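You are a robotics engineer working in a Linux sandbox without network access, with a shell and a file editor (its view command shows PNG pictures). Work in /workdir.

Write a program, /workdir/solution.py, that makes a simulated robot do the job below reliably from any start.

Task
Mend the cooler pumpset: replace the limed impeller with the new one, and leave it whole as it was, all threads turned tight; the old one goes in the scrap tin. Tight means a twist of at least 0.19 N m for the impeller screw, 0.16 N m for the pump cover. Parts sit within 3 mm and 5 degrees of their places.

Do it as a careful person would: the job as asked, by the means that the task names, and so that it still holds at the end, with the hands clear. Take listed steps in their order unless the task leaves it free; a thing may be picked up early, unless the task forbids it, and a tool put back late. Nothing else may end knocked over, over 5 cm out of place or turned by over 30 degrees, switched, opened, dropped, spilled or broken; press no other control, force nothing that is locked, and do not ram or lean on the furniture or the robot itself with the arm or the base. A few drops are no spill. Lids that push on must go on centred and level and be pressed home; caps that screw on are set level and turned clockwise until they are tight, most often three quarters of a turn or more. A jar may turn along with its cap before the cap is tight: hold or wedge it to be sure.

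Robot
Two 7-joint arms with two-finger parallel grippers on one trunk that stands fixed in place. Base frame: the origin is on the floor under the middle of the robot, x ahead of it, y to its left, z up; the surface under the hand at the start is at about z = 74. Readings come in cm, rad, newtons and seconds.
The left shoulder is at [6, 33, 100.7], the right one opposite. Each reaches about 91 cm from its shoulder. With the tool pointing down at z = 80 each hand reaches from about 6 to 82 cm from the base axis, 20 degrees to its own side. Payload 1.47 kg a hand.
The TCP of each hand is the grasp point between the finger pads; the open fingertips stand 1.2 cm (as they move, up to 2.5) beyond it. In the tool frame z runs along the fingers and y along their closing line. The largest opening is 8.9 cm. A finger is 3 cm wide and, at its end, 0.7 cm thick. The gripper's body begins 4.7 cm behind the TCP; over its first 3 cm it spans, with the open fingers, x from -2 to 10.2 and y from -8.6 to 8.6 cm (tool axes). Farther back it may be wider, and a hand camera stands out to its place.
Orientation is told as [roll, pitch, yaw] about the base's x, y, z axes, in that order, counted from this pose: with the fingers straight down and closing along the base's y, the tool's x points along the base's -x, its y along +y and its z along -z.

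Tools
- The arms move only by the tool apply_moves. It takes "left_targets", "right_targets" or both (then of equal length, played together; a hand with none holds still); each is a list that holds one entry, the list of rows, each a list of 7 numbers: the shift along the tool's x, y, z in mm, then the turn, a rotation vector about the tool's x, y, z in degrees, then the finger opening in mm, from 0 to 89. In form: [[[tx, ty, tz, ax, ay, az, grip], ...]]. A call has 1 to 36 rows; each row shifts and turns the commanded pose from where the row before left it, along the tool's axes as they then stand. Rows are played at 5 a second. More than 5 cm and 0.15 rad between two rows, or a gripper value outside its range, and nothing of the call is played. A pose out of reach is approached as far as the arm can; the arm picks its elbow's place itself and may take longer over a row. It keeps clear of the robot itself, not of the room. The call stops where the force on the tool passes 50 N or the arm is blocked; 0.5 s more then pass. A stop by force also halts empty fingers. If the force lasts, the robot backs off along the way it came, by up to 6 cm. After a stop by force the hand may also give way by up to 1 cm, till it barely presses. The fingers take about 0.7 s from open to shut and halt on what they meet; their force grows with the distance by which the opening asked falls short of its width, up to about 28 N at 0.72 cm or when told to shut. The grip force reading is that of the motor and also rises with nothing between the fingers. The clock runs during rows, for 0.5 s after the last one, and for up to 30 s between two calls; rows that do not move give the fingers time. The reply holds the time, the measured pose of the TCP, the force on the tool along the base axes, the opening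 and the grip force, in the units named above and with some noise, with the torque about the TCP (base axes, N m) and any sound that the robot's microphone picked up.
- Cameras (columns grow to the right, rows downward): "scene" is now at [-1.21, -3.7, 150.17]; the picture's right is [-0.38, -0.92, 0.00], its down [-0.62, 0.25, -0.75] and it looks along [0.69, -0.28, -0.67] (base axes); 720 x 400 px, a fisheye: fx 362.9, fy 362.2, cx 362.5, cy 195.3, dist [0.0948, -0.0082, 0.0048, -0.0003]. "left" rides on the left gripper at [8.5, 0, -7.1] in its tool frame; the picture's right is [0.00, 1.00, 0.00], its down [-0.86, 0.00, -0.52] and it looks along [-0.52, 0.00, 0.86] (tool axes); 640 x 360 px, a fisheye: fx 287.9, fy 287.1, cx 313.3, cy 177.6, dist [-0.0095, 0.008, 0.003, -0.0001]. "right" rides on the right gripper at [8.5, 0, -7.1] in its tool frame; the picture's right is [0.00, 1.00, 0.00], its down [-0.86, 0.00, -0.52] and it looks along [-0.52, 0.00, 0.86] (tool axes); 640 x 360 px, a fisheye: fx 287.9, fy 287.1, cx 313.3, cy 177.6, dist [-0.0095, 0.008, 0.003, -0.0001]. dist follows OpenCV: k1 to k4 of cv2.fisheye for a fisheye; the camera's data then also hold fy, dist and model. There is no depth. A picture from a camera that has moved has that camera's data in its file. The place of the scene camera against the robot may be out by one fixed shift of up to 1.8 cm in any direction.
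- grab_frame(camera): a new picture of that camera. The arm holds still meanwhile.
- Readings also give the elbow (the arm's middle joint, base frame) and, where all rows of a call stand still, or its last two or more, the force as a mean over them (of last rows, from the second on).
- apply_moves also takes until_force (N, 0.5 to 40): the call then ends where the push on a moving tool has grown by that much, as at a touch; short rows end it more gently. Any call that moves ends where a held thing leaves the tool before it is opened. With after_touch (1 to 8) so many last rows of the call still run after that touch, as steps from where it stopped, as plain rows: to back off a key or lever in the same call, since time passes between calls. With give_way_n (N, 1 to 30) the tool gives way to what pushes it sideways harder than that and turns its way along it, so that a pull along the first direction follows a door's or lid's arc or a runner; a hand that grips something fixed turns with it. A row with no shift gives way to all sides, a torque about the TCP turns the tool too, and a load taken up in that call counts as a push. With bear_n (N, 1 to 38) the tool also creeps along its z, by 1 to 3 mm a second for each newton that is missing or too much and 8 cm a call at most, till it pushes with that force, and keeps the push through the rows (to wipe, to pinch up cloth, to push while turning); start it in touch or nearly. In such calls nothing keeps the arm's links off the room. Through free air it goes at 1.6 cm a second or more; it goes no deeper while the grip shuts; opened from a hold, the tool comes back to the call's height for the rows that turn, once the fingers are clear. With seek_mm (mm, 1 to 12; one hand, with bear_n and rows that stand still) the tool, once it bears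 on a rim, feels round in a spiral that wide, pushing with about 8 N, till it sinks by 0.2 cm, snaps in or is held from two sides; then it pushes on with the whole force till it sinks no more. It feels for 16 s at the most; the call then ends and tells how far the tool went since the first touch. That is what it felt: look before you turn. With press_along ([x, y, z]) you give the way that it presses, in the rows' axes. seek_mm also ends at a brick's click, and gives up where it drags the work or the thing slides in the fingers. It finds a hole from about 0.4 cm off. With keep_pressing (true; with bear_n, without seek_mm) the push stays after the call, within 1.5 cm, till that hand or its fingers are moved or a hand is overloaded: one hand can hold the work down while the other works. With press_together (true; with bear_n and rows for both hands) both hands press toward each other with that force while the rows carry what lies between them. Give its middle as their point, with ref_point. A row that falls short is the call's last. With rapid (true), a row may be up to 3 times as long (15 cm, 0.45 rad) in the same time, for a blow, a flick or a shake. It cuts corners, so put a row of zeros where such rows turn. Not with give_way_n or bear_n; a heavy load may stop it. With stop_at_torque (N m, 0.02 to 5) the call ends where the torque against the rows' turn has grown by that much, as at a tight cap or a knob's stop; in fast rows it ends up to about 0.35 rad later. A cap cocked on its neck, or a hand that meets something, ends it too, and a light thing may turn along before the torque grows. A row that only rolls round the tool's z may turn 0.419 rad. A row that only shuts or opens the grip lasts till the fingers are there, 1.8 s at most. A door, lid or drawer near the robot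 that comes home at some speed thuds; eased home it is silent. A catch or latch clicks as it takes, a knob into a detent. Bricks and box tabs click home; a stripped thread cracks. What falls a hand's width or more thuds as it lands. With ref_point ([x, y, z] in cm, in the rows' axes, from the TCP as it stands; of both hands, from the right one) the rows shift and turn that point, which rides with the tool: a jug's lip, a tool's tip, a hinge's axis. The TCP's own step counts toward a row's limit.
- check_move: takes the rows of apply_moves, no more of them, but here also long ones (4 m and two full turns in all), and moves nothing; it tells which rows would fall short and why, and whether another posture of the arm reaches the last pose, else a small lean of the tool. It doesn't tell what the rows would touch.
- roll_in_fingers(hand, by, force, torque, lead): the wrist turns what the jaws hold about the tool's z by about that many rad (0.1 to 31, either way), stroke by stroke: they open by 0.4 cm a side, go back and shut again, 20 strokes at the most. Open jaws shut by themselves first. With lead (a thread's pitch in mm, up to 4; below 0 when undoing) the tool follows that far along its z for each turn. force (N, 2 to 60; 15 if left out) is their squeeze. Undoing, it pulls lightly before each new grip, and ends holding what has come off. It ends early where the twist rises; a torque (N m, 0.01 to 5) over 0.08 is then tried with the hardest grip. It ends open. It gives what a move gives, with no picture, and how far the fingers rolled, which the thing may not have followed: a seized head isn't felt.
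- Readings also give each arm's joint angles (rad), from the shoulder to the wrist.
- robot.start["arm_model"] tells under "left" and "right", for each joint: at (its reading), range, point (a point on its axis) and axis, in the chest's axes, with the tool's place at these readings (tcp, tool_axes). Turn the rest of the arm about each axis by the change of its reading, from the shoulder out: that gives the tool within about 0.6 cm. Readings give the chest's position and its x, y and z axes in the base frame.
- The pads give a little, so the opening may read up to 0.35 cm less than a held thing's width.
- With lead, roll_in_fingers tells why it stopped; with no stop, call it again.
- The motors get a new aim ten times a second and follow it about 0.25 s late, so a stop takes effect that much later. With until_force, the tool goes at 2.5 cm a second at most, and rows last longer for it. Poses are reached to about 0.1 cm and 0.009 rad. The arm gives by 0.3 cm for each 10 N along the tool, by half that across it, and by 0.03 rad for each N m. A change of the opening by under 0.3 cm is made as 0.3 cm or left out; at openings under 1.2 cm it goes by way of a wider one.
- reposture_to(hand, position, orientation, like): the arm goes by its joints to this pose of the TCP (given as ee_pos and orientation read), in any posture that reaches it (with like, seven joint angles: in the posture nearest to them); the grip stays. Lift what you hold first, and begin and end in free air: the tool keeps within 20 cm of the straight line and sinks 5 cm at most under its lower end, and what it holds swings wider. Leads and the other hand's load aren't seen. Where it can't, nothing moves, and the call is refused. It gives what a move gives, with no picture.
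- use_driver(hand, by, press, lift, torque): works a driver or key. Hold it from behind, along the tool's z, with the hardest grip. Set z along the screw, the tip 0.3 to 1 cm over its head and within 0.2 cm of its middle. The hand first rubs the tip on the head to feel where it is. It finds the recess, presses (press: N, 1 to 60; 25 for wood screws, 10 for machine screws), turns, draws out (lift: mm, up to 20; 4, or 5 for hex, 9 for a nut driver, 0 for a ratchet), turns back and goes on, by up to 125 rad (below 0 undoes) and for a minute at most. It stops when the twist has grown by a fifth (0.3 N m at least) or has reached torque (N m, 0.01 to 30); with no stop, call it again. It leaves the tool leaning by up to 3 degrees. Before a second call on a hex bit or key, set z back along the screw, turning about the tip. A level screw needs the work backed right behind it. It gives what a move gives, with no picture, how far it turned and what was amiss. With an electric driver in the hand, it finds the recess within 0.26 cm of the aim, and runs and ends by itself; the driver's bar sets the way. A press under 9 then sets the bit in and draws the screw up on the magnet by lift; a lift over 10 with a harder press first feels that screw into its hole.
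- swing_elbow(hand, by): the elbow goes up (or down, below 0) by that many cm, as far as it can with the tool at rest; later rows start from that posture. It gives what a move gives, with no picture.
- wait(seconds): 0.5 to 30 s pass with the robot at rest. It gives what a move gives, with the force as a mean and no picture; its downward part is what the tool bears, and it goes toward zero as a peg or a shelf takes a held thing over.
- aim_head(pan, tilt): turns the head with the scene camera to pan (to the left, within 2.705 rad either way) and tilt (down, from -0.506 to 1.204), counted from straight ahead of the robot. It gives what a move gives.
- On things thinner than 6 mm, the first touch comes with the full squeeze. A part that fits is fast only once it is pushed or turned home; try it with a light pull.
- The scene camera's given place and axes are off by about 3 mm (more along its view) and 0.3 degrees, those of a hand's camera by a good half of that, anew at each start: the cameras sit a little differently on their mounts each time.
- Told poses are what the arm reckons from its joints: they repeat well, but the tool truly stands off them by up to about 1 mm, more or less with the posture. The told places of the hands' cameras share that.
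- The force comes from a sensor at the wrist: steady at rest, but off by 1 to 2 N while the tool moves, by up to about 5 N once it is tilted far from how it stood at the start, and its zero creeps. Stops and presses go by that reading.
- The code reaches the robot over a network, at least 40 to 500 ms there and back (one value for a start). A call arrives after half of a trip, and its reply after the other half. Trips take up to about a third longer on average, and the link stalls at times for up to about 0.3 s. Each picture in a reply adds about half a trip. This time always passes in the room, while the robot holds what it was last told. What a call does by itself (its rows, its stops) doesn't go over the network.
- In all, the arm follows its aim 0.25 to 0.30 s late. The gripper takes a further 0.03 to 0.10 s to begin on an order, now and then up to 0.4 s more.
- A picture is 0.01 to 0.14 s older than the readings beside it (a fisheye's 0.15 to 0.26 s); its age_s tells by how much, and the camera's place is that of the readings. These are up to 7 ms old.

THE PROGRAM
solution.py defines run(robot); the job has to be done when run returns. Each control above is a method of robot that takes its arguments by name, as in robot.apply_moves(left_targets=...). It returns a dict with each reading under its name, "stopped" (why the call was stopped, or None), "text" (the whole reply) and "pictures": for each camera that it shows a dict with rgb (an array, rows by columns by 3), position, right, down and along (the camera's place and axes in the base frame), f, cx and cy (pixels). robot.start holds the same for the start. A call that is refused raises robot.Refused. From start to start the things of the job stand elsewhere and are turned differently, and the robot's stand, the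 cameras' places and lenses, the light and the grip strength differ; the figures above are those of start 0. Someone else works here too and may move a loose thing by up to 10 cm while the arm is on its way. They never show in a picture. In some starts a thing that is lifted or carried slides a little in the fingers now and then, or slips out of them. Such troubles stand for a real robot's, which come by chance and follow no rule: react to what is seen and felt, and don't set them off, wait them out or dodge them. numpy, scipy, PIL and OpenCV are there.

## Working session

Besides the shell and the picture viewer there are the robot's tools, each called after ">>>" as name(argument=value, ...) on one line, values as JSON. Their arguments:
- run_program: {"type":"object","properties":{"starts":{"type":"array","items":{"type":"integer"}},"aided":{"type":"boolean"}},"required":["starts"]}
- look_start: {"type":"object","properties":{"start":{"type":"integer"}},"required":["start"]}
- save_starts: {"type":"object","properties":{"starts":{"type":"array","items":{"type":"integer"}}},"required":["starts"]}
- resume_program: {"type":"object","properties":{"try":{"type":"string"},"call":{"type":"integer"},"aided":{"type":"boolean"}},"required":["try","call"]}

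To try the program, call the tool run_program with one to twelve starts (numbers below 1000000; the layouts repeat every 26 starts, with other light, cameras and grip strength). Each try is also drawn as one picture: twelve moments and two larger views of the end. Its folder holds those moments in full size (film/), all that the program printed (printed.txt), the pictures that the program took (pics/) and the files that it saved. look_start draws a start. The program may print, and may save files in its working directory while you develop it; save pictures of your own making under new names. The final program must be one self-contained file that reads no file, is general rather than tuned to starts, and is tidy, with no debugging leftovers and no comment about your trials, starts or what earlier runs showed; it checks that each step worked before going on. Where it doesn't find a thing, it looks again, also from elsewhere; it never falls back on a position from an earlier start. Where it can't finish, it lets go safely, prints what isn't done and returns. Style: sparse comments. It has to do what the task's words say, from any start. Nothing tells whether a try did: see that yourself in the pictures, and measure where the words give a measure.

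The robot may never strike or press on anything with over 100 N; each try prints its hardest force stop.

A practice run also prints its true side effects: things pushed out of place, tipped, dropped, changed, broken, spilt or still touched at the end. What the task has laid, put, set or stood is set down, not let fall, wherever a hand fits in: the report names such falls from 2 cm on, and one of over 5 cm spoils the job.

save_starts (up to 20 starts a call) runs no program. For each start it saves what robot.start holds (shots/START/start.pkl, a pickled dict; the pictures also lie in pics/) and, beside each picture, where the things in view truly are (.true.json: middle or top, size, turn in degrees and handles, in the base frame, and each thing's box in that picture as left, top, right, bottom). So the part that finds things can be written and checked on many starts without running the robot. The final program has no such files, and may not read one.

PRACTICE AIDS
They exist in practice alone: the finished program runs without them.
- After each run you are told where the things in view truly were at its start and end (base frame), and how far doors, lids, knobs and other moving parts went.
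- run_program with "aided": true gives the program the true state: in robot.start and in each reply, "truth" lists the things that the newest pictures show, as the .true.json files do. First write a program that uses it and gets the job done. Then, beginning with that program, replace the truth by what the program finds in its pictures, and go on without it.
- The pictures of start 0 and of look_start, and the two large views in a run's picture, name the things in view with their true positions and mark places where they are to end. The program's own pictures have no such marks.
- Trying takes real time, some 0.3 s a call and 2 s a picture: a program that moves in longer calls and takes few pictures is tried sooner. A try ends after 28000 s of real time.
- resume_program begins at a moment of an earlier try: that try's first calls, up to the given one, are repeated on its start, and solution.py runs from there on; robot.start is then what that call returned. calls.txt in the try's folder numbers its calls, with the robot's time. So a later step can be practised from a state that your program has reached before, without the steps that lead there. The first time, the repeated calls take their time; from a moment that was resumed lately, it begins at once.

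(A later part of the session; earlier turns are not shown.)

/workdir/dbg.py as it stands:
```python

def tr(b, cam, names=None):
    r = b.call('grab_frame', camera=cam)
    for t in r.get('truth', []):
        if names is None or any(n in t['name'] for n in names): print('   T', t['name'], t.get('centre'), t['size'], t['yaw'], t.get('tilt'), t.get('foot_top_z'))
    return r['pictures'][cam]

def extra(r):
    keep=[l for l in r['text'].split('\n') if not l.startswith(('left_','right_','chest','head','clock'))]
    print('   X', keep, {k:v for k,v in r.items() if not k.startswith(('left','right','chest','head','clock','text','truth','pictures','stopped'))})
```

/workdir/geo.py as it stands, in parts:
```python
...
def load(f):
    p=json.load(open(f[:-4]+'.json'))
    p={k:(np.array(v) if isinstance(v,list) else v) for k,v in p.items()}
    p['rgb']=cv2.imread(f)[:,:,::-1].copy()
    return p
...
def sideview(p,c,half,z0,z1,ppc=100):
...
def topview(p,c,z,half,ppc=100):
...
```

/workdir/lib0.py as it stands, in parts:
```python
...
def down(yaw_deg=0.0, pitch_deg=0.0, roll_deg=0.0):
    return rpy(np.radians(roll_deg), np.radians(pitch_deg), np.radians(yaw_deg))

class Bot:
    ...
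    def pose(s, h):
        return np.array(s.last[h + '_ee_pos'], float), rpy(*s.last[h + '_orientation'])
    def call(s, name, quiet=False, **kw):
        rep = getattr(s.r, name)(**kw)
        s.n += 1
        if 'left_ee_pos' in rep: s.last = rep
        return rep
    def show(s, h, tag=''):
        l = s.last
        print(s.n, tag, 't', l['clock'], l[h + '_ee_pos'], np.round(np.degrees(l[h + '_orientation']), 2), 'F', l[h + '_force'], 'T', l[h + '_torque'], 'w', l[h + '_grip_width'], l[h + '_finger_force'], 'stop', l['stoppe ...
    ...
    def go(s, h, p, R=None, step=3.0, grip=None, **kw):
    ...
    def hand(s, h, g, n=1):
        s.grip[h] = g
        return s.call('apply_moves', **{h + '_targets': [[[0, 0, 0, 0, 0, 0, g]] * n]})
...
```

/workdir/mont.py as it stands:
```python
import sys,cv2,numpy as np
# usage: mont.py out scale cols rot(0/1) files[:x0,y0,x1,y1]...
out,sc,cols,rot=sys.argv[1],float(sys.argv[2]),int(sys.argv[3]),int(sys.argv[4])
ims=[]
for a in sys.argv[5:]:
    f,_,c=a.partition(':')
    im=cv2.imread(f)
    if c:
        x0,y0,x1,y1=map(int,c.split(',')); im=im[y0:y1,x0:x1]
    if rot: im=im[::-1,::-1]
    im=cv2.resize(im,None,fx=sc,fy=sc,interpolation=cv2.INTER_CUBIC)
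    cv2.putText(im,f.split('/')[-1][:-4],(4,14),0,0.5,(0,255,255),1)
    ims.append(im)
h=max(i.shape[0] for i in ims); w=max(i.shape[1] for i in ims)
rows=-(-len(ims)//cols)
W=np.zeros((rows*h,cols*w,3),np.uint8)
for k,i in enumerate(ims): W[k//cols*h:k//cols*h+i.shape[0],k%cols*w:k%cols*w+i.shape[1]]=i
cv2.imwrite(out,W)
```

```bash
cd /workdir; cut -c1-260 runs/008_start0/printed.txt;  P=runs/008_start0/pics; python3 mont.py v/b.png 1.5 3 1 $(for f in $(ls $P/*_right.png | tail -n 9); do echo $f:170,60,470,360; done)
```

```text
   T stubby screwdriver [69.0, -31.6, 79.5] [9.5, 3.6, 3.3] 90.0 83 [74.6, 84.5]
4  t 275.6 [68.99, -31.98, 81.88] [ 0.52  0.17 -0.11] F [-0.1, 0.2, 0.1] T [-0.04, -0.01, 0.0] w 5.47 0.0 stop None
5 grip t 276.9 [68.99, -31.95, 81.92] [ 0.23  0.11 -0.11] F [0.3, 0.4, 0.2] T [-0.07, 0.02, 0.0] w 3.12 27.5 stop None
   T stubby screwdriver [69.0, -31.6, 79.5] [9.5, 3.6, 3.3] 90.0 84 [74.6, 84.5]
7  t 278.6 [68.99, -32.0, 82.99] [ 0.29  0.   -0.11] F [0.1, 0.6, -0.8] T [-0.02, 0.01, 0.0] w 3.12 28.0 stop None
8  t 280.8 [69.02, -32.03, 90.06] [-0.29 -0.23  0.52] F [0.1, 0.2, -0.8] T [-0.04, 0.03, -0.01] w 3.12 28.1 stop None
   T stubby screwdriver [69.1, -31.7, 87.7] [9.5, 3.6, 3.3] 89.0 84 [82.8, 92.6]
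   T stubby screwdriver [60.0, -21.7, 85.6] [9.5, 3.6, 3.3] 93.0 84 [80.7, 90.5]
13 table t 289.1 [60.02, -21.88, 81.19] [ 0.11 -0.11  0.  ] F [0.3, 0.4, 0.2] T [-0.09, 0.03, 0.0] w 3.12 27.7 stop stopped in row 21 (right hand): the force on the tool changed by as much as was asked; the commanded pose now lies on the row's line, as far alo
   T stubby screwdriver [60.0, -21.5, 78.8] [9.5, 3.6, 3.3] 90.0 84 [73.9, 83.7]
L 7.189999999999998
   T stubby screwdriver [65.1, -4.6, 99.6] [9.5, 3.6, 3.3] 90.0 84 [94.7, 104.5]
18  t 294.4 [64.87, -4.9, 99.96] [ 0.11 -0.11  0.  ] F [-0.5, 0.2, -0.5] T [-0.06, -0.04, 0.01] w 3.12 27.9 stop None
   T stubby screwdriver [64.9, -4.6, 97.5] [9.5, 3.6, 3.3] 92.0 84 [92.6, 102.4]
20 drv t 323.4 [65.02, -5.07, 99.17] [   0.4     0.4  -101.41] F [-0.1, 0.9, -0.9] T [-0.09, 0.03, -0.01] w 3.12 27.9 stop None
   X ['turned: -2.985'] {'turned': -2.985}
   T impeller screw [65.0, -5.0, 91.4] [1.6, 1.6, 1.6] 83.0 0 [90.6, 92.2]
   T limed impeller [65.0, -5.0, 90.3] [3.7, 3.7, 2.8] -90.0 0 [88.9, 91.7]
   T stubby screwdriver [65.4, -5.1, 96.9] [9.5, 3.6, 3.3] -6.0 83 [91.9, 101.8]
22 drv t 344.0 [65.02, -5.02, 99.31] [ 1.7000e-01 -1.1000e-01 -1.1591e+02] F [-0.3, 0.3, -0.6] T [-0.16, 0.04, 0.0] w 3.12 27.9 stop None
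   X ['turned: -6.248'] {'turned': -6.248}
   T impeller screw [65.0, -5.0, 91.5] [1.6, 1.6, 1.6] 74.0 0 [90.7, 92.3]
   T limed impeller [65.0, -5.0, 90.3] [3.7, 3.7, 2.8] -90.0 0 [88.9, 91.7]
   T stubby screwdriver [65.3, -5.2, 97.0] [9.5, 3.6, 3.3] -22.0 84 [92.0, 101.9]
24 drv t 396.3 [65.03, -5.03, 99.78] [ 0.29 -1.32 -5.61] F [0.0, 0.7, -1.2] T [-0.12, 0.02, 0.0] w 3.12 27.6 stop None
   X ['turned: -17.122'] {'turned': -17.122}
   T impeller screw [65.0, -5.0, 91.7] [1.6, 1.6, 1.6] -87.0 0 [90.9, 92.5]
   T limed impeller [65.0, -5.0, 90.3] [3.7, 3.7, 2.8] -90.0 0 [88.9, 91.7]
   T stubby screwdriver [65.0, -4.7, 97.4] [9.5, 3.6, 3.3] 88.0 83 [92.5, 102.4]
```

View /workdir/v/b.png

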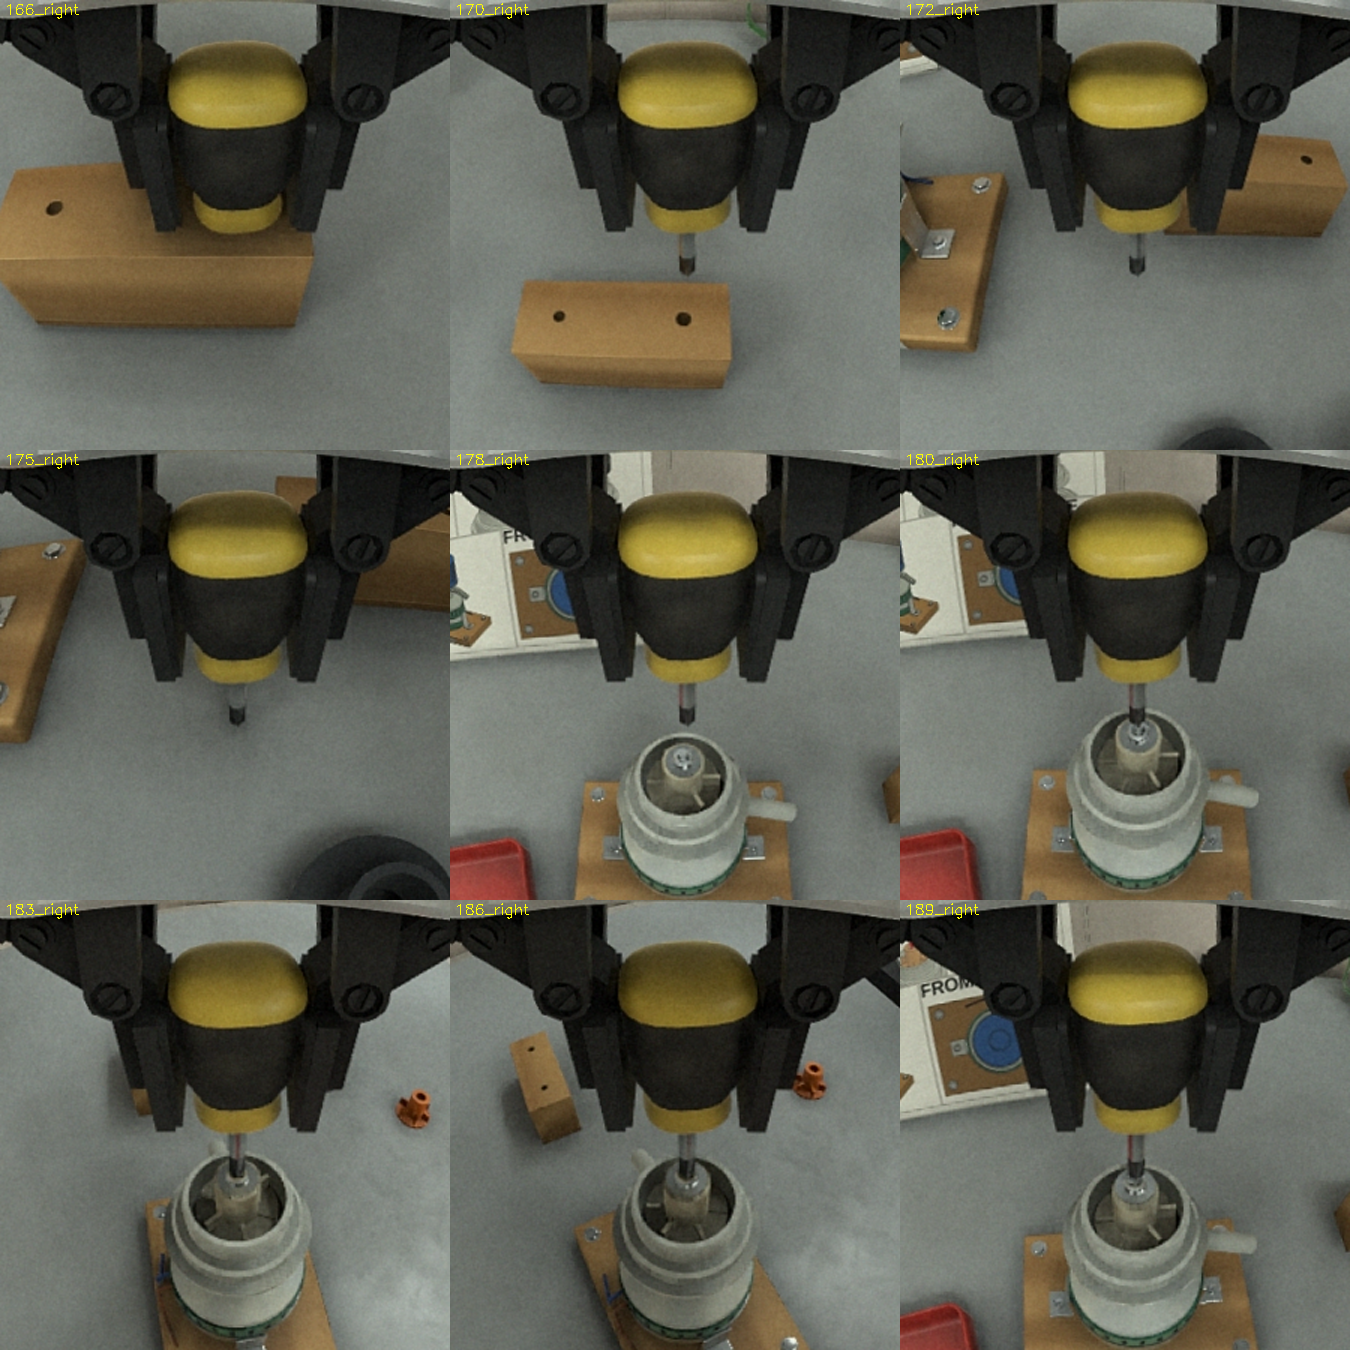

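```bash
cd /workdir; tail -6 runs/008_start0/calls.txt; cat > main1.py <<'E'

def run(robot):
    b = Bot(robot)
    h='right'; b.grip[h]=0
    b.go(h, [65, -5, 102], step=1); b.show(h)
    b.go(h, [65, -15, 102], down(0))
    b.go(h, [69, -32, 92], down(0))
    b.go(h, [69, -32, 87], down(0)); b.go(h, [69, -32, 86.6], down(0)); b.show(h); tr(b,h,['driver'])
    b.go(h, [69, -32, 81], down(0), step=0.3, until_force=3); b.show(h,'in'); tr(b,h,['driver'])
    b.hand(h,55)
    b.go(h, [69, -32, 99], down(0));  tr(b,h,['driver'])
    b.go(h, [65, -5, 99], down(0), grip=18)
    b.go(h, [65, -5, 95.0], down(0), step=1); b.show(h)
    b.go(h, [65, -5, 94.0], down(0), step=0.05, until_force=2); b.show(h,'touch')
    p,R=b.pose(h)
    b.go(h, [65,-5,p[2]+0.03], down(0)); b.show(h)
    for i in range(8):
        r=b.call('roll_in_fingers', hand=h, by=-6.28, force=15, lead=-0.8); b.show(h,'roll'); extra(r); tr(b,h,['impeller screw'])
        if r['stopped']: break
    b.grip[h]=0
    p,R=b.pose(h)
    b.go(h, p+[0,0,1.5], step=0.2); b.show(h); tr(b,h,['impeller screw'])
    b.go(h, [65,-5,99], down(0)); b.show(h); tr(b,h,['impeller screw'])
E
cat lib0.py dbg.py main1.py > solution.py
```

```text
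147 323.4 s use_driver
148 323.6 s grab_frame
149 344.0 s use_driver
150 344.2 s grab_frame
151 396.3 s use_driver
152 396.5 s grab_frame
```

>>> resume_program(try="008_start0", call=148, aided=true)

```text
start 0: the program ran to its end; ended at 545 s after 31 calls; force stops 0; side effects: kpump screw is still touched; picture: runs/009_start0/film.png
truly, at the start (base frame, cm): new impeller middle [43.8, -19.0, 75.4], turned -116.0 degrees; pump cover middle [65.0, -5.0, 90.6], turned -90.0 degrees; pump strainer middle [65.0, -5.0, 91.3], turned -90.0 degrees; kpump scrap top [58.8, 13.2, 74.4], turned -75.0 degrees
truly, at the end (base frame, cm): new impeller middle [43.8, -19.0, 75.4], turned -116.0 degrees; impeller screw middle [65.0, -5.0, 96.1], turned 53.0 degrees; pump cover middle [52.1, -26.0, 75.9], turned -104.0 degrees; pump strainer middle [50.0, -35.0, 77.8], turned -89.0 degrees; limed impeller middle [65.0, -4.9, 90.3], turned -90.0 degrees; kpump scrap top [58.8, 13.2, 74.4], turned -75.0 degrees; scrap tin middle [58.8, 13.2, 75.6], turned -75.0 degrees; stubby screwdriver middle [69.0, -31.6, 79.5], turned 90.0 degrees; leaflet middle [96.0, 19.2, 87.3], turned -86.0 degrees
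2, 0.8, 0.5] T [-0.12, -0.02, 0.0] w 1.81 0.0 stop stopped in row 21 (right hand): the force on the tool changed by as much as was asked; the commanded pose now lies on the row's line, as far along as the tool got
15  t 351.2 [64.99, -5.01, 94.2] [ 0.11 -0.11 -0.11] F [-0.3, 0.7, 0.3] T [-0.11, -0.03, 0.01] w 1.81 0.0 stop None
16 roll t 383.5 [65.04, -4.96, 94.43] [-0.52  0.23 -0.29] F [0.1, 0.5, -0.5] T [-0.1, 0.03, 0.0] w 1.48 0.1 stop None
   X ['fingers rolled: -6.283', 'strokes: 3'] {'fingers rolled': -6.283, 'strokes': 3}
   T impeller screw [65.0, -5.0, 91.5] [1.6, 1.6, 1.6] 75.0 0 [90.7, 92.3]
18 roll t 415.0 [64.95, -4.94, 94.52] [-0.69  0.29 -0.29] F [-0.2, 0.4, -0.3] T [-0.06, -0.01, -0.01] w 1.48 0.0 stop None
   X ['fingers rolled: -6.283', 'strokes: 3'] {'fingers rolled': -6.283, 'strokes': 3}
   T impeller screw [65.0, -5.0, 91.6] [1.6, 1.6, 1.6] 63.0 0 [90.8, 92.4]
20 roll t 446.8 [65.01, -4.94, 94.59] [-0.97  0.17 -0.8 ] F [0.1, 0.0, -0.4] T [0.0, 0.03, 0.0] w 1.48 0.0 stop None
   X ['fingers rolled: -6.283', 'strokes: 3'] {'fingers rolled': -6.283, 'strokes': 3}
   T impeller screw [65.0, -5.0, 91.7] [1.6, 1.6, 1.6] 57.0 0 [90.9, 92.5]
22 roll t 478.9 [65.03, -4.94, 94.68] [-0.97  0.29 -0.92] F [0.1, -0.2, -0.4] T [0.02, 0.02, -0.01] w 1.48 0.1 stop None
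   X ['fingers rolled: -6.283', 'strokes: 3'] {'fingers rolled': -6.283, 'strokes': 3}
   T impeller screw [65.0, -5.0, 91.8] [1.6, 1.6, 1.6] 58.0 0 [90.9, 92.6]
24 roll t 510.8 [64.99, -4.95, 94.79] [-0.69  0.   -1.2 ] F [0.0, 0.0, -0.7] T [-0.02, 0.01, 0.0] w 1.48 0.1 stop None
   X ['fingers rolled: -6.283', 'strokes: 3'] {'fingers rolled': -6.283, 'strokes': 3}
   T impeller screw [65.0, -5.0, 91.8] [1.6, 1.6, 1.6] 54.0 0 [91.0, 92.6]
26 roll t 540.6 [65.01, -4.98, 95.4] [-0.8   0.   -1.38] F [-0.1, 0.2, -0.9] T [-0.03, 0.0, 0.0] w 0.88 27.6 stop it has come off its thread and is still held
   X ['fingers rolled: -6.283', 'strokes: 3', 'stopped: it has come off its thread and is still held'] {'fingers rolled': -6.283, 'strokes': 3}
   T impeller screw [65.0, -5.0, 92.5] [1.6, 1.6, 1.6] 51.0 1 [91.6, 93.3]
28  t 543.1 [64.98, -4.97, 96.9] [-0.8   0.   -1.38] F [-0.2, 0.0, -0.9] T [-0.01, 0.0, 0.0] w 0.88 28.3 stop None
   T impeller screw [65.0, -5.0, 94.0] [1.6, 1.6, 1.6] 51.0 1 [93.1, 94.8]
30  t 544.2 [64.96, -4.97, 98.79] [-0.23  0.    0.17] F [-0.3, 0.7, -1.7] T [-0.08, -0.02, 0.01] w 0.88 27.7 stop None
   T impeller screw [65.0, -5.0, 96.2] [1.6, 1.6, 1.6] 53.0 0 [95.4, 97.0]
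```

```bash
cd /workdir; cut -c1-230 runs/009_start0/printed.txt;  P=runs/009_start0/pics; python3 mont.py v/b.png 2.5 3 1 $(for f in $(ls $P/*_right.png | tail -n 3); do echo $f:220,100,420,300; done)
```

```text
1  t 324.9 [64.97, -5.0, 101.97] [   0.4     0.4  -101.36] F [0.1, 0.8, -1.1] T [-0.12, 0.01, -0.01] w 3.12 28.2 stop None
5  t 332.6 [69.01, -31.92, 86.57] [-0.17  0.29  0.11] F [-0.1, 0.9, -0.6] T [-0.12, -0.01, 0.0] w 3.12 28.3 stop None
   T stubby screwdriver [69.0, -31.6, 84.2] [9.5, 3.6, 3.3] 95.0 84 [79.3, 89.1]
7 in t 337.2 [68.99, -32.01, 81.9] [ 0.11 -0.4  -0.4 ] F [0.3, 0.9, 0.1] T [-0.09, -0.01, 0.0] w 3.12 27.8 stop stopped in row 18 (right hand): the force on the tool changed by as much as was asked; the commanded pose now lies on 
   T stubby screwdriver [69.0, -31.6, 79.5] [9.5, 3.6, 3.3] 89.0 83 [74.6, 84.5]
   T stubby screwdriver [69.0, -31.6, 79.5] [9.5, 3.6, 3.3] 90.0 83 [74.6, 84.5]
13  t 345.5 [64.96, -4.99, 95.05] [ 0.23 -0.4   0.17] F [-0.1, 0.5, -0.1] T [-0.08, -0.02, 0.0] w 1.81 0.1 stop None
14 touch t 350.4 [64.98, -5.01, 94.2] [ 0.   -0.11 -0.11] F [-0.2, 0.8, 0.5] T [-0.12, -0.02, 0.0] w 1.81 0.0 stop stopped in row 21 (right hand): the force on the tool changed by as much as was asked; the commanded pose now lies 
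15  t 351.2 [64.99, -5.01, 94.2] [ 0.11 -0.11 -0.11] F [-0.3, 0.7, 0.3] T [-0.11, -0.03, 0.01] w 1.81 0.0 stop None
16 roll t 383.5 [65.04, -4.96, 94.43] [-0.52  0.23 -0.29] F [0.1, 0.5, -0.5] T [-0.1, 0.03, 0.0] w 1.48 0.1 stop None
   X ['fingers rolled: -6.283', 'strokes: 3'] {'fingers rolled': -6.283, 'strokes': 3}
   T impeller screw [65.0, -5.0, 91.5] [1.6, 1.6, 1.6] 75.0 0 [90.7, 92.3]
18 roll t 415.0 [64.95, -4.94, 94.52] [-0.69  0.29 -0.29] F [-0.2, 0.4, -0.3] T [-0.06, -0.01, -0.01] w 1.48 0.0 stop None
   X ['fingers rolled: -6.283', 'strokes: 3'] {'fingers rolled': -6.283, 'strokes': 3}
   T impeller screw [65.0, -5.0, 91.6] [1.6, 1.6, 1.6] 63.0 0 [90.8, 92.4]
20 roll t 446.8 [65.01, -4.94, 94.59] [-0.97  0.17 -0.8 ] F [0.1, 0.0, -0.4] T [0.0, 0.03, 0.0] w 1.48 0.0 stop None
   X ['fingers rolled: -6.283', 'strokes: 3'] {'fingers rolled': -6.283, 'strokes': 3}
   T impeller screw [65.0, -5.0, 91.7] [1.6, 1.6, 1.6] 57.0 0 [90.9, 92.5]
22 roll t 478.9 [65.03, -4.94, 94.68] [-0.97  0.29 -0.92] F [0.1, -0.2, -0.4] T [0.02, 0.02, -0.01] w 1.48 0.1 stop None
   X ['fingers rolled: -6.283', 'strokes: 3'] {'fingers rolled': -6.283, 'strokes': 3}
   T impeller screw [65.0, -5.0, 91.8] [1.6, 1.6, 1.6] 58.0 0 [90.9, 92.6]
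24 roll t 510.8 [64.99, -4.95, 94.79] [-0.69  0.   -1.2 ] F [0.0, 0.0, -0.7] T [-0.02, 0.01, 0.0] w 1.48 0.1 stop None
   X ['fingers rolled: -6.283', 'strokes: 3'] {'fingers rolled': -6.283, 'strokes': 3}
   T impeller screw [65.0, -5.0, 91.8] [1.6, 1.6, 1.6] 54.0 0 [91.0, 92.6]
26 roll t 540.6 [65.01, -4.98, 95.4] [-0.8   0.   -1.38] F [-0.1, 0.2, -0.9] T [-0.03, 0.0, 0.0] w 0.88 27.6 stop it has come off its thread and is still held
   X ['fingers rolled: -6.283', 'strokes: 3', 'stopped: it has come off its thread and is still held'] {'fingers rolled': -6.283, 'strokes': 3}
   T impeller screw [65.0, -5.0, 92.5] [1.6, 1.6, 1.6] 51.0 1 [91.6, 93.3]
28  t 543.1 [64.98, -4.97, 96.9] [-0.8   0.   -1.38] F [-0.2, 0.0, -0.9] T [-0.01, 0.0, 0.0] w 0.88 28.3 stop None
   T impeller screw [65.0, -5.0, 94.0] [1.6, 1.6, 1.6] 51.0 1 [93.1, 94.8]
30  t 544.2 [64.96, -4.97, 98.79] [-0.23  0.    0.17] F [-0.3, 0.7, -1.7] T [-0.08, -0.02, 0.01] w 0.88 27.7 stop None
   T impeller screw [65.0, -5.0, 96.2] [1.6, 1.6, 1.6] 53.0 0 [95.4, 97.0]
```

View /workdir/v/b.png

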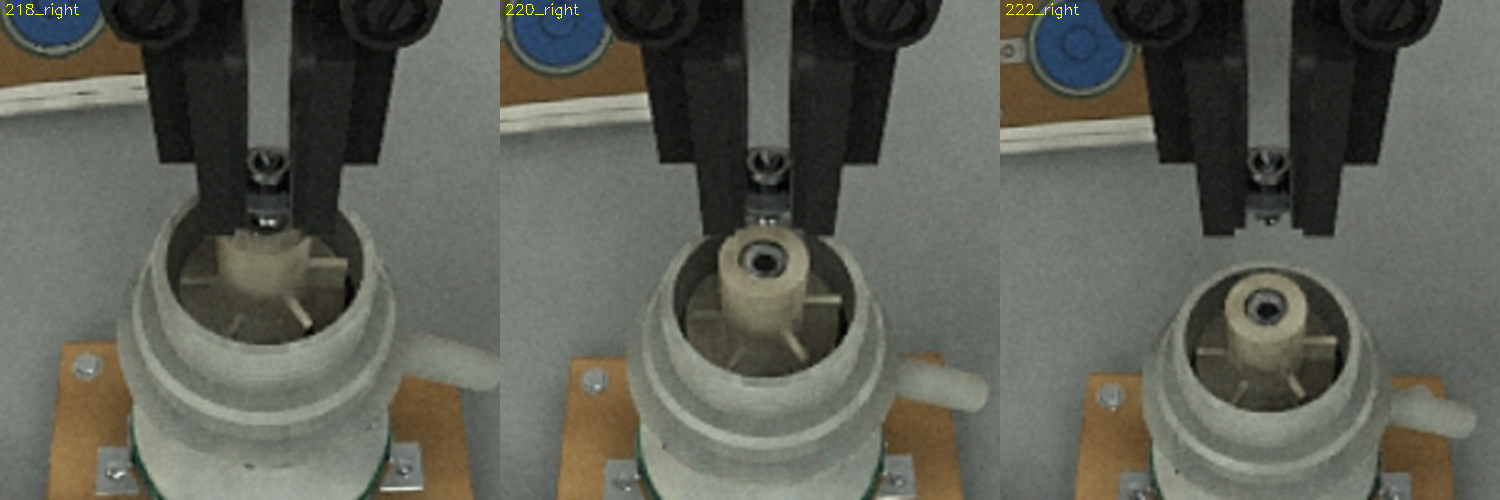

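```bash
cd /workdir; tail -2 runs/009_start0/calls.txt; cat > main1.py <<'E'

def run(robot):
    b = Bot(robot)
    h='right'; b.grip[h]=0
    b.go(h, [65, -15, 99], down(0))
    b.go(h, [69, -25, 90], down(-45))
    b.go(h, [69, -26, 83.4], down(-90)); b.go(h, [69, -26, 83.2], down(-90)); b.show(h); tr(b,h,['impeller screw'])
    b.go(h, [69, -26, 81], down(-90), step=0.1, until_force=2); b.show(h,'in'); tr(b,h,['impeller screw'])
    b.hand(h,20)
    b.go(h, [69, -26, 86], down(-90));  tr(b,h,['impeller screw'])
    b.go(h, [69, -25, 98], down(-45))
    b.go(h, [65, -5, 98], down(0), grip=32)
    b.go(h, [65, -5, 93.1], down(0), step=1); b.show(h)
    b.hand(h,0); b.show(h,'grip')
    for i in range(3):
        b.call('apply_moves', right_targets=[[[0,0,0,0,0,4,0]]*2]); b.show(h,'turn'); tr(b,h,['limed'])
    b.go(h, [65, -5, 93.1], down(0))
    for i in range(5):
        b.call('apply_moves', right_targets=[[[0,0,-1,0,0,0,0]]*3]); b.show(h,'pull')
    b.go(h, [65, -5, 98], down(0), step=1); b.show(h); tr(b,h,['limed'])
    b.go(h, [58, -5, 96], down(0))
    b.go(h, [58.8, 13.2, 90], down(0)); b.show(h)
    b.go(h, [58.8, 13.2, 80], down(0)); b.show(h)
    b.go(h, [58.8, 13.2, 77], down(0), step=0.15, until_force=2); b.show(h,'tin'); tr(b,h,['limed'])
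    b.hand(h,35)
    b.go(h, [55, 10, 92], down(0))
    b.go(h, [52, -5, 100], down(0,-59), grip=89)
    b.go(h, [64, -5, 96], down(0,-59)); b.hand(h,89); tr(b,h,['limed'])
    b.go(h, [60, -5, 100], down(0))
    b.go(h, [67, -5, 91], down(0)); b.hand(h,89); tr(b,h,['limed'])
    b.go(h, [65, -5, 98], down(0))
    b.go(h, [48, -19, 98], down(0))
    b.go(h, [48, -19, 79], down(0,15)); b.hand(h,89); tr(b,h,['new'])
    b.go(h, [43.8, -19, 84], down(0))
E
cat lib0.py dbg.py main1.py > solution.py
```

```text
178 544.2 s apply_moves
179 544.4 s grab_frame
```

>>> resume_program(try="009_start0", call=179, aided=true)

```text
start 0: the program ran to its end; ended at 612 s after 49 calls; force stops 0; side effects: none; picture: runs/010_start0/film.png
truly, at the start (base frame, cm): new impeller middle [43.8, -19.0, 75.4], turned -116.0 degrees; pump cover middle [65.0, -5.0, 90.6], turned -90.0 degrees; pump strainer middle [65.0, -5.0, 91.3], turned -90.0 degrees; kpump scrap top [58.8, 13.2, 74.4], turned -75.0 degrees
truly, at the end (base frame, cm): new impeller middle [43.8, -19.0, 75.4], turned -116.0 degrees; impeller screw middle [69.1, -26.0, 78.7], turned -37.0 degrees; pump cover middle [52.1, -26.0, 75.9], turned -104.0 degrees; pump strainer middle [50.0, -35.0, 77.8], turned -89.0 degrees; limed impeller middle [59.0, 13.2, 75.8], turned -90.0 degrees; kpump scrap top [58.8, 13.2, 74.4], turned -75.0 degrees; stubby screwdriver middle [69.0, -31.6, 79.5], turned 90.0 degrees; scrap tin middle [58.8, 13.2, 75.6], turned -75.0 degrees
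, -26.0, 78.7] [1.6, 1.6, 1.6] -37.0 0 [77.9, 79.5]
13  t 564.1 [64.98, -5.04, 93.06] [0.17 0.11 0.  ] F [-0.1, 0.2, -0.4] T [-0.04, 0.01, 0.0] w 3.23 0.0 stop None
14 grip t 565.4 [64.88, -5.0, 93.05] [0.17 0.11 0.  ] F [-0.2, 0.0, -0.5] T [-0.03, -0.01, 0.0] w 1.88 27.8 stop None
15 turn t 566.5 [64.9, -4.99, 93.05] [ 0.17  0.11 -8.19] F [-0.4, 0.4, -0.5] T [-0.02, -0.01, 0.01] w 1.88 27.6 stop None
   T limed impeller [65.0, -5.0, 90.3] [3.7, 3.7, 2.8] -98.0 0 [88.9, 91.7]
17 turn t 567.8 [64.89, -4.99, 93.05] [  0.23   0.11 -16.21] F [-0.5, 0.7, -0.6] T [-0.03, -0.01, 0.01] w 1.88 27.6 stop None
   T limed impeller [65.0, -5.0, 90.3] [3.7, 3.7, 2.8] -106.0 0 [88.9, 91.7]
19 turn t 569.1 [64.91, -4.95, 93.08] [  0.17   0.17 -24.12] F [-2.0, 0.8, -0.3] T [-0.03, 0.02, 0.0] w 1.88 27.5 stop None
   T limed impeller [65.0, -5.0, 90.3] [3.7, 3.7, 2.8] -114.0 0 [88.9, 91.7]
22 pull t 572.1 [64.89, -5.03, 93.33] [ 0.06  0.11 -0.11] F [-2.7, 1.3, -1.5] T [-0.02, 0.04, 0.0] w 1.88 27.4 stop None
23 pull t 573.4 [64.88, -5.0, 93.61] [ 0.06  0.11 -0.11] F [-2.7, 1.4, -1.6] T [0.0, 0.05, 0.01] w 1.88 28.4 stop None
24 pull t 574.7 [64.9, -5.01, 93.92] [ 0.06  0.11 -0.11] F [-3.3, 1.2, -1.6] T [0.0, 0.06, 0.0] w 1.88 28.7 stop None
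25 pull t 576.0 [64.92, -4.99, 94.23] [ 0.06  0.11 -0.11] F [-3.0, 1.4, -1.5] T [-0.01, 0.08, 0.02] w 1.88 28.3 stop None
26 pull t 577.2 [64.91, -5.04, 94.57] [ 0.06  0.11 -0.11] F [-3.1, 1.2, -1.7] T [0.0, 0.01, 0.01] w 1.88 28.2 stop None
27  t 578.7 [65.07, -5.03, 98.02] [ 0.   -0.11 -0.17] F [-0.4, -0.1, -0.9] T [0.0, -0.05, 0.01] w 1.88 27.5 stop None
   T limed impeller [65.2, -5.0, 95.3] [3.7, 3.7, 2.8] -90.0 1 [93.9, 96.8]
30  t 582.5 [58.81, 13.27, 89.93] [-0.11  0.    0.29] F [-0.4, 0.4, -0.8] T [-0.07, -0.03, 0.01] w 1.88 27.9 stop None
31  t 584.1 [58.87, 13.11, 80.0] [ 0.   -0.11 -0.29] F [-0.2, 0.1, -1.0] T [-0.02, -0.01, 0.01] w 1.88 27.6 stop None
32 tin t 587.4 [58.85, 13.15, 78.61] [ 0.   -0.11 -0.17] F [-0.3, 0.1, -0.2] T [-0.04, -0.04, 0.01] w 1.88 28.1 stop stopped in row 13 (right hand): the force on the tool changed by as much as was asked; the commanded pose now lies on the row's line, as far along as the tool got
   T limed impeller [59.0, 13.2, 75.8] [3.7, 3.7, 2.8] -90.0 1 [74.4, 77.3]
   T limed impeller [59.0, 13.2, 75.8] [3.7, 3.7, 2.8] -90.0 0 [74.4, 77.2]
   T limed impeller [59.0, 13.2, 75.8] [3.7, 3.7, 2.8] -90.0 0 [74.4, 77.2]
   T new impeller [43.8, -19.0, 75.4] [3.7, 3.7, 2.8] -116.0 0 [74.0, 76.8]
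```

```bash
cd /workdir; cut -c1-150 runs/010_start0/printed.txt;  python3 - <<'E'
import sys,glob; sys.path.insert(0,'/workdir')
from geo import *
F=sorted(glob.glob('/workdir/runs/010_start0/pics/*right.png'))
print(F)
a=sideview(load(F[-3]),[65,-5],3,87,93,80)
b=topview(load(F[-2]),[65,-5],91.5,3,80)
c=topview(load(F[-1]),[43.8,-19],75,3,80)
r=[cv2.resize(cv2.imread(f)[100:300,220:420][::-1,::-1],(480,480),interpolation=cv2.INTER_CUBIC) for f in F[-11:-8]]
cv2.imwrite('/workdir/v/a.png',np.vstack([np.hstack([a,b,c]),np.hstack(r)]))
E
```

```text
4  t 551.1 [69.02, -25.98, 83.11] [  0.    -0.11 -89.9 ] F [-0.4, 0.1, -0.6] T [-0.03, -0.03, 0.0] w 0.88 27.5 stop None
   T impeller screw [69.0, -26.0, 80.2] [1.6, 1.6, 1.6] -37.0 0 [79.4, 81.0]
6 in t 555.6 [69.07, -25.98, 81.65] [  0.    -0.11 -89.9 ] F [-0.1, 0.2, -0.3] T [-0.05, -0.02, 0.0] w 0.88 28.0 stop stopped in row 18 (right hand): 
   T impeller screw [69.1, -26.0, 78.7] [1.6, 1.6, 1.6] -37.0 0 [77.9, 79.5]
   T impeller screw [69.1, -26.0, 78.7] [1.6, 1.6, 1.6] -37.0 0 [77.9, 79.5]
13  t 564.1 [64.98, -5.04, 93.06] [0.17 0.11 0.  ] F [-0.1, 0.2, -0.4] T [-0.04, 0.01, 0.0] w 3.23 0.0 stop None
14 grip t 565.4 [64.88, -5.0, 93.05] [0.17 0.11 0.  ] F [-0.2, 0.0, -0.5] T [-0.03, -0.01, 0.0] w 1.88 27.8 stop None
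15 turn t 566.5 [64.9, -4.99, 93.05] [ 0.17  0.11 -8.19] F [-0.4, 0.4, -0.5] T [-0.02, -0.01, 0.01] w 1.88 27.6 stop None
   T limed impeller [65.0, -5.0, 90.3] [3.7, 3.7, 2.8] -98.0 0 [88.9, 91.7]
17 turn t 567.8 [64.89, -4.99, 93.05] [  0.23   0.11 -16.21] F [-0.5, 0.7, -0.6] T [-0.03, -0.01, 0.01] w 1.88 27.6 stop None
   T limed impeller [65.0, -5.0, 90.3] [3.7, 3.7, 2.8] -106.0 0 [88.9, 91.7]
19 turn t 569.1 [64.91, -4.95, 93.08] [  0.17   0.17 -24.12] F [-2.0, 0.8, -0.3] T [-0.03, 0.02, 0.0] w 1.88 27.5 stop None
   T limed impeller [65.0, -5.0, 90.3] [3.7, 3.7, 2.8] -114.0 0 [88.9, 91.7]
22 pull t 572.1 [64.89, -5.03, 93.33] [ 0.06  0.11 -0.11] F [-2.7, 1.3, -1.5] T [-0.02, 0.04, 0.0] w 1.88 27.4 stop None
23 pull t 573.4 [64.88, -5.0, 93.61] [ 0.06  0.11 -0.11] F [-2.7, 1.4, -1.6] T [0.0, 0.05, 0.01] w 1.88 28.4 stop None
24 pull t 574.7 [64.9, -5.01, 93.92] [ 0.06  0.11 -0.11] F [-3.3, 1.2, -1.6] T [0.0, 0.06, 0.0] w 1.88 28.7 stop None
25 pull t 576.0 [64.92, -4.99, 94.23] [ 0.06  0.11 -0.11] F [-3.0, 1.4, -1.5] T [-0.01, 0.08, 0.02] w 1.88 28.3 stop None
26 pull t 577.2 [64.91, -5.04, 94.57] [ 0.06  0.11 -0.11] F [-3.1, 1.2, -1.7] T [0.0, 0.01, 0.01] w 1.88 28.2 stop None
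27  t 578.7 [65.07, -5.03, 98.02] [ 0.   -0.11 -0.17] F [-0.4, -0.1, -0.9] T [0.0, -0.05, 0.01] w 1.88 27.5 stop None
   T limed impeller [65.2, -5.0, 95.3] [3.7, 3.7, 2.8] -90.0 1 [93.9, 96.8]
30  t 582.5 [58.81, 13.27, 89.93] [-0.11  0.    0.29] F [-0.4, 0.4, -0.8] T [-0.07, -0.03, 0.01] w 1.88 27.9 stop None
31  t 584.1 [58.87, 13.11, 80.0] [ 0.   -0.11 -0.29] F [-0.2, 0.1, -1.0] T [-0.02, -0.01, 0.01] w 1.88 27.6 stop None
32 tin t 587.4 [58.85, 13.15, 78.61] [ 0.   -0.11 -0.17] F [-0.3, 0.1, -0.2] T [-0.04, -0.04, 0.01] w 1.88 28.1 stop stopped in row 13 (right hand): t
   T limed impeller [59.0, 13.2, 75.8] [3.7, 3.7, 2.8] -90.0 1 [74.4, 77.3]
   T limed impeller [59.0, 13.2, 75.8] [3.7, 3.7, 2.8] -90.0 0 [74.4, 77.2]
   T limed impeller [59.0, 13.2, 75.8] [3.7, 3.7, 2.8] -90.0 0 [74.4, 77.2]
   T new impeller [43.8, -19.0, 75.4] [3.7, 3.7, 2.8] -116.0 0 [74.0, 76.8]
['/workdir/runs/010_start0/pics/224_right.png', '/workdir/runs/010_start0/pics/229_right.png', '/workdir/runs/010_start0/pics/231_right.png', '/workdir/runs/010_start0/pics/234_right.png', '/workdir/runs/010_start0/pics/240_right.png', '/workdir/runs/010_start0/pics/242_right.png', '/workdir/runs/010_start0/pics/245_right.png', '/workdir/runs/010_start0/pics/253_right.png', '/workdir/runs/010_start0/pics/258_right.png', '/workdir/runs/010_start0/pics/264_right.png', '/workdir/runs/010_start0/pics/269_right.png', '/workdir/runs/010_start0/pics/274_right.png']
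```

View /workdir/v/a.png

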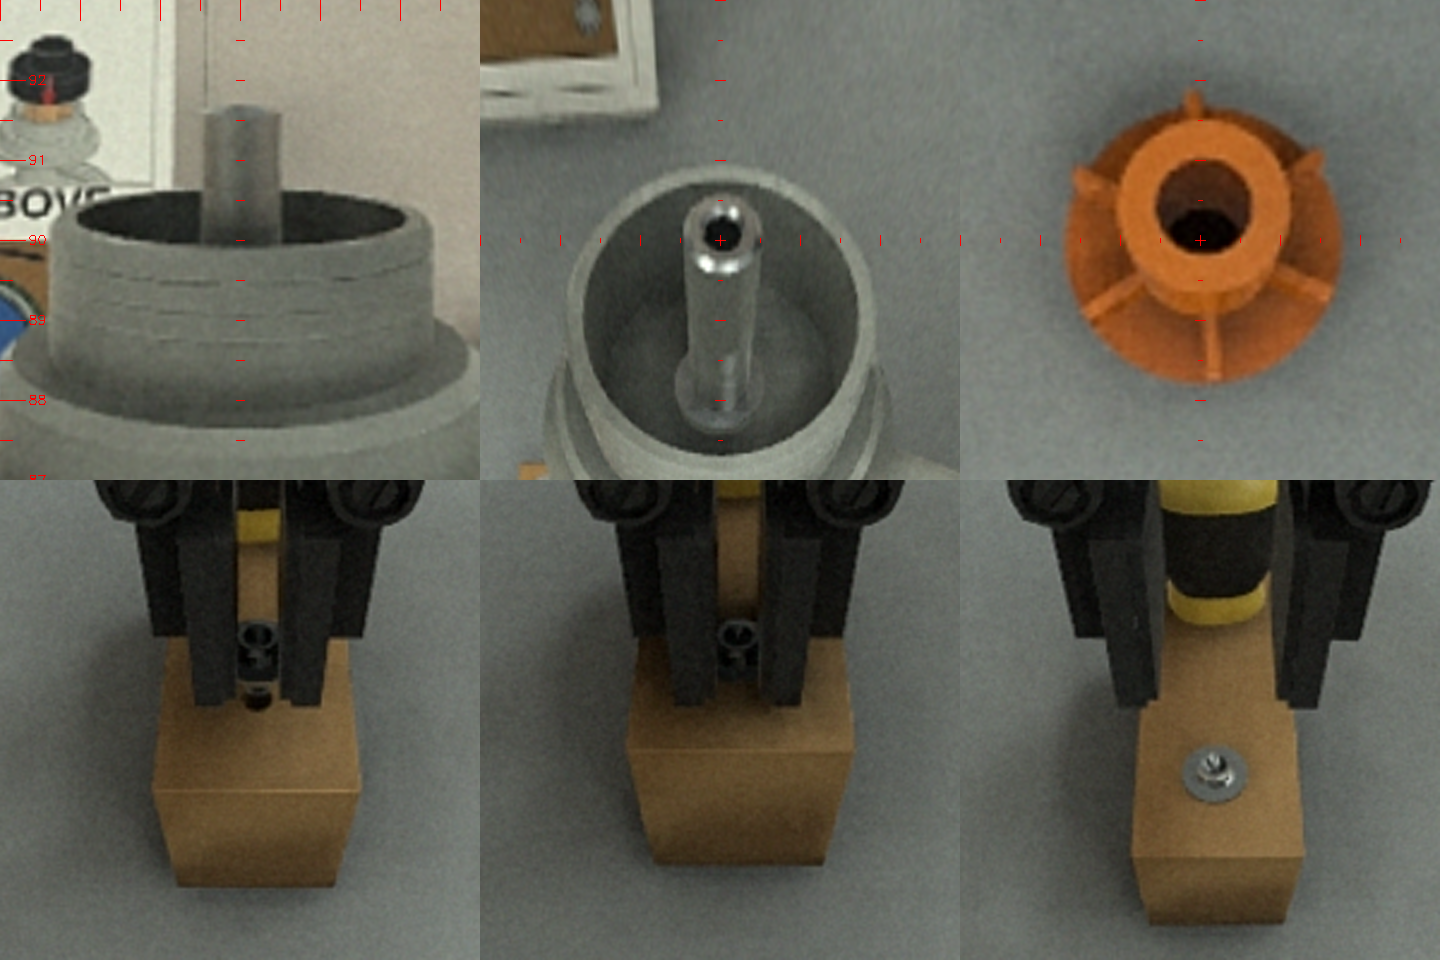

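```bash
cd /workdir; tail -1 runs/010_start0/calls.txt; cat > main1.py <<'E'

def run(robot):
    b = Bot(robot)
    h='right'
    b.go(h, [43.8, -19, 80], down(0), grip=35)
    b.go(h, [43.8, -19, 78.1], down(0), step=1); b.hand(h,35); b.show(h)
    b.hand(h,0); b.show(h,'grip'); tr(b,h,['new'])
    b.go(h, [48, -19, 98], down(0))
    b.go(h, [65, -5, 98], down(0))
    b.go(h, [65, -5, 96.2], down(0), step=0.5); b.hand(h,0); b.show(h); tr(b,h,['new'])
    b.go(h, [65, -5, 92.5], down(0), step=0.15, until_force=3); b.show(h,'on'); tr(b,h,['new'])
    b.hand(h,35)
    b.go(h, [65, -5, 98], down(0), grip=20); tr(b,h,['new'])
    b.go(h, [69, -25, 98], down(-45))
    b.go(h, [69.05, -26, 84], down(-90)); b.hand(h,20)
    b.go(h, [69.05, -26, 81.65], down(-90), step=0.3); b.hand(h,20); b.show(h)
    b.hand(h,0); b.show(h,'grip')
    b.go(h, [69.05, -26, 84], down(-90), step=0.3)
    b.go(h, [69, -25, 98], down(-45))
    b.go(h, [65, -5, 98], down(0))
    b.go(h, [65, -5, 95.7], down(0), step=0.5); b.hand(h,0); b.show(h); tr(b,h,['impeller screw'])
    b.go(h, [65, -5, 94], down(0), step=0.05, until_force=3); b.show(h,'in'); tr(b,h,['impeller screw'])
    for i in range(9):
        r=b.call('roll_in_fingers', hand=h, by=6.28, force=15, lead=0.8); b.show(h,'roll'); extra(r); tr(b,h,['impeller screw','new'])
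        if r['stopped']: break
E
cat lib0.py dbg.py main1.py > solution.py
```

```text
228 612.4 s apply_moves
```

>>> resume_program(try="010_start0", call=228, aided=true)

```text
start 0: the program ran to its end; ended at 849 s after 43 calls; force stops 0; side effects: none; picture: runs/011_start0/film.png
truly, at the start (base frame, cm): new impeller middle [43.8, -19.0, 75.4], turned -116.0 degrees; pump cover middle [65.0, -5.0, 90.6], turned -90.0 degrees; pump strainer middle [65.0, -5.0, 91.3], turned -90.0 degrees; kpump scrap top [58.8, 13.2, 74.4], turned -75.0 degrees
truly, at the end (base frame, cm): new impeller middle [65.0, -5.0, 90.3], turned -116.0 degrees; impeller screw middle [65.0, -5.0, 91.4], turned 85.0 degrees; pump cover middle [52.1, -26.0, 75.9], turned -104.0 degrees; pump strainer middle [50.0, -35.0, 77.8], turned -89.0 degrees; limed impeller middle [59.0, 13.2, 75.8], turned -90.0 degrees; kpump scrap top [58.8, 13.2, 74.4], turned -75.0 degrees; scrap tin middle [58.8, 13.2, 75.6], turned -75.0 degrees; stubby screwdriver middle [69.0, -31.6, 79.5], turned 90.0 degrees; leaflet middle [96.0, 19.2, 87.3], turned -86.0 degrees
 ['fingers rolled: 6.283', 'strokes: 3'] {'fingers rolled': 6.283, 'strokes': 3}
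   T new impeller [65.0, -5.0, 90.3] [3.7, 3.7, 2.8] -115.0 0 [88.9, 91.7]
   T impeller screw [65.0, -5.0, 91.8] [1.6, 1.6, 1.6] 59.0 0 [91.0, 92.6]
32 roll t 701.5 [64.91, -4.92, 94.76] [   0.52   -0.29 -179.79] F [-0.1, 0.1, -0.6] T [-0.02, 0.0, -0.01] w 1.48 0.1 stop None
   X ['fingers rolled: 6.283', 'strokes: 4'] {'fingers rolled': 6.283, 'strokes': 4}
   T new impeller [65.0, -5.0, 90.3] [3.7, 3.7, 2.8] -115.0 0 [88.9, 91.7]
   T impeller screw [65.0, -5.0, 91.7] [1.6, 1.6, 1.6] 61.0 0 [90.9, 92.5]
34 roll t 735.5 [65.02, -5.03, 94.57] [ 0.8   0.4  56.61] F [-0.4, 0.2, -0.8] T [-0.06, -0.03, 0.01] w 1.48 0.0 stop None
   X ['fingers rolled: 6.283', 'strokes: 5'] {'fingers rolled': 6.283, 'strokes': 5}
   T new impeller [65.0, -5.0, 90.3] [3.7, 3.7, 2.8] -115.0 0 [88.9, 91.7]
   T impeller screw [65.0, -5.0, 91.6] [1.6, 1.6, 1.6] 55.0 0 [90.8, 92.5]
36 roll t 762.0 [65.03, -5.0, 94.49] [ 0.92  0.29 56.49] F [-0.4, 0.2, -1.0] T [-0.04, -0.03, 0.0] w 1.48 0.0 stop None
   X ['fingers rolled: 6.283', 'strokes: 3'] {'fingers rolled': 6.283, 'strokes': 3}
   T new impeller [65.0, -5.0, 90.3] [3.7, 3.7, 2.8] -115.0 0 [88.9, 91.7]
   T impeller screw [65.0, -5.0, 91.6] [1.6, 1.6, 1.6] 60.0 0 [90.8, 92.4]
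38 roll t 788.5 [65.02, -5.03, 94.43] [ 1.09  0.4  56.72] F [-0.5, 0.1, -1.1] T [-0.02, -0.05, 0.0] w 1.55 0.0 stop None
   X ['fingers rolled: 6.283', 'strokes: 3'] {'fingers rolled': 6.283, 'strokes': 3}
   T new impeller [65.0, -5.0, 90.3] [3.7, 3.7, 2.8] -115.0 0 [88.9, 91.7]
   T impeller screw [65.0, -5.0, 91.5] [1.6, 1.6, 1.6] 68.0 0 [90.7, 92.3]
40 roll t 815.2 [65.02, -5.1, 94.33] [ 1.09  0.4  56.89] F [-0.6, 0.2, -0.9] T [-0.03, -0.06, -0.01] w 1.48 0.1 stop None
   X ['fingers rolled: 6.283', 'strokes: 3'] {'fingers rolled': 6.283, 'strokes': 3}
   T new impeller [65.0, -5.0, 90.3] [3.7, 3.7, 2.8] -115.0 0 [88.9, 91.7]
   T impeller screw [65.0, -5.0, 91.4] [1.6, 1.6, 1.6] 87.0 0 [90.6, 92.2]
42 roll t 849.1 [65.0, -4.96, 94.39] [  0.8   -0.97 136.82] F [-0.5, 0.0, -1.0] T [-0.01, -0.04, 0.01] w 1.44 0.2 stop it turns too hard, or the strokes slip, at about 0.13 N m
   X ['fingers rolled: 4.398', 'strokes: 4', 'stopped: it turns too hard, or the strokes slip, at about 0.13 N m'] {'fingers rolled': 4.398, 'strokes': 4}
   T new impeller [65.0, -5.0, 90.3] [3.7, 3.7, 2.8] -116.0 0 [88.9, 91.7]
   T impeller screw [65.0, -5.0, 91.4] [1.6, 1.6, 1.6] 85.0 0 [90.6, 92.2]
```

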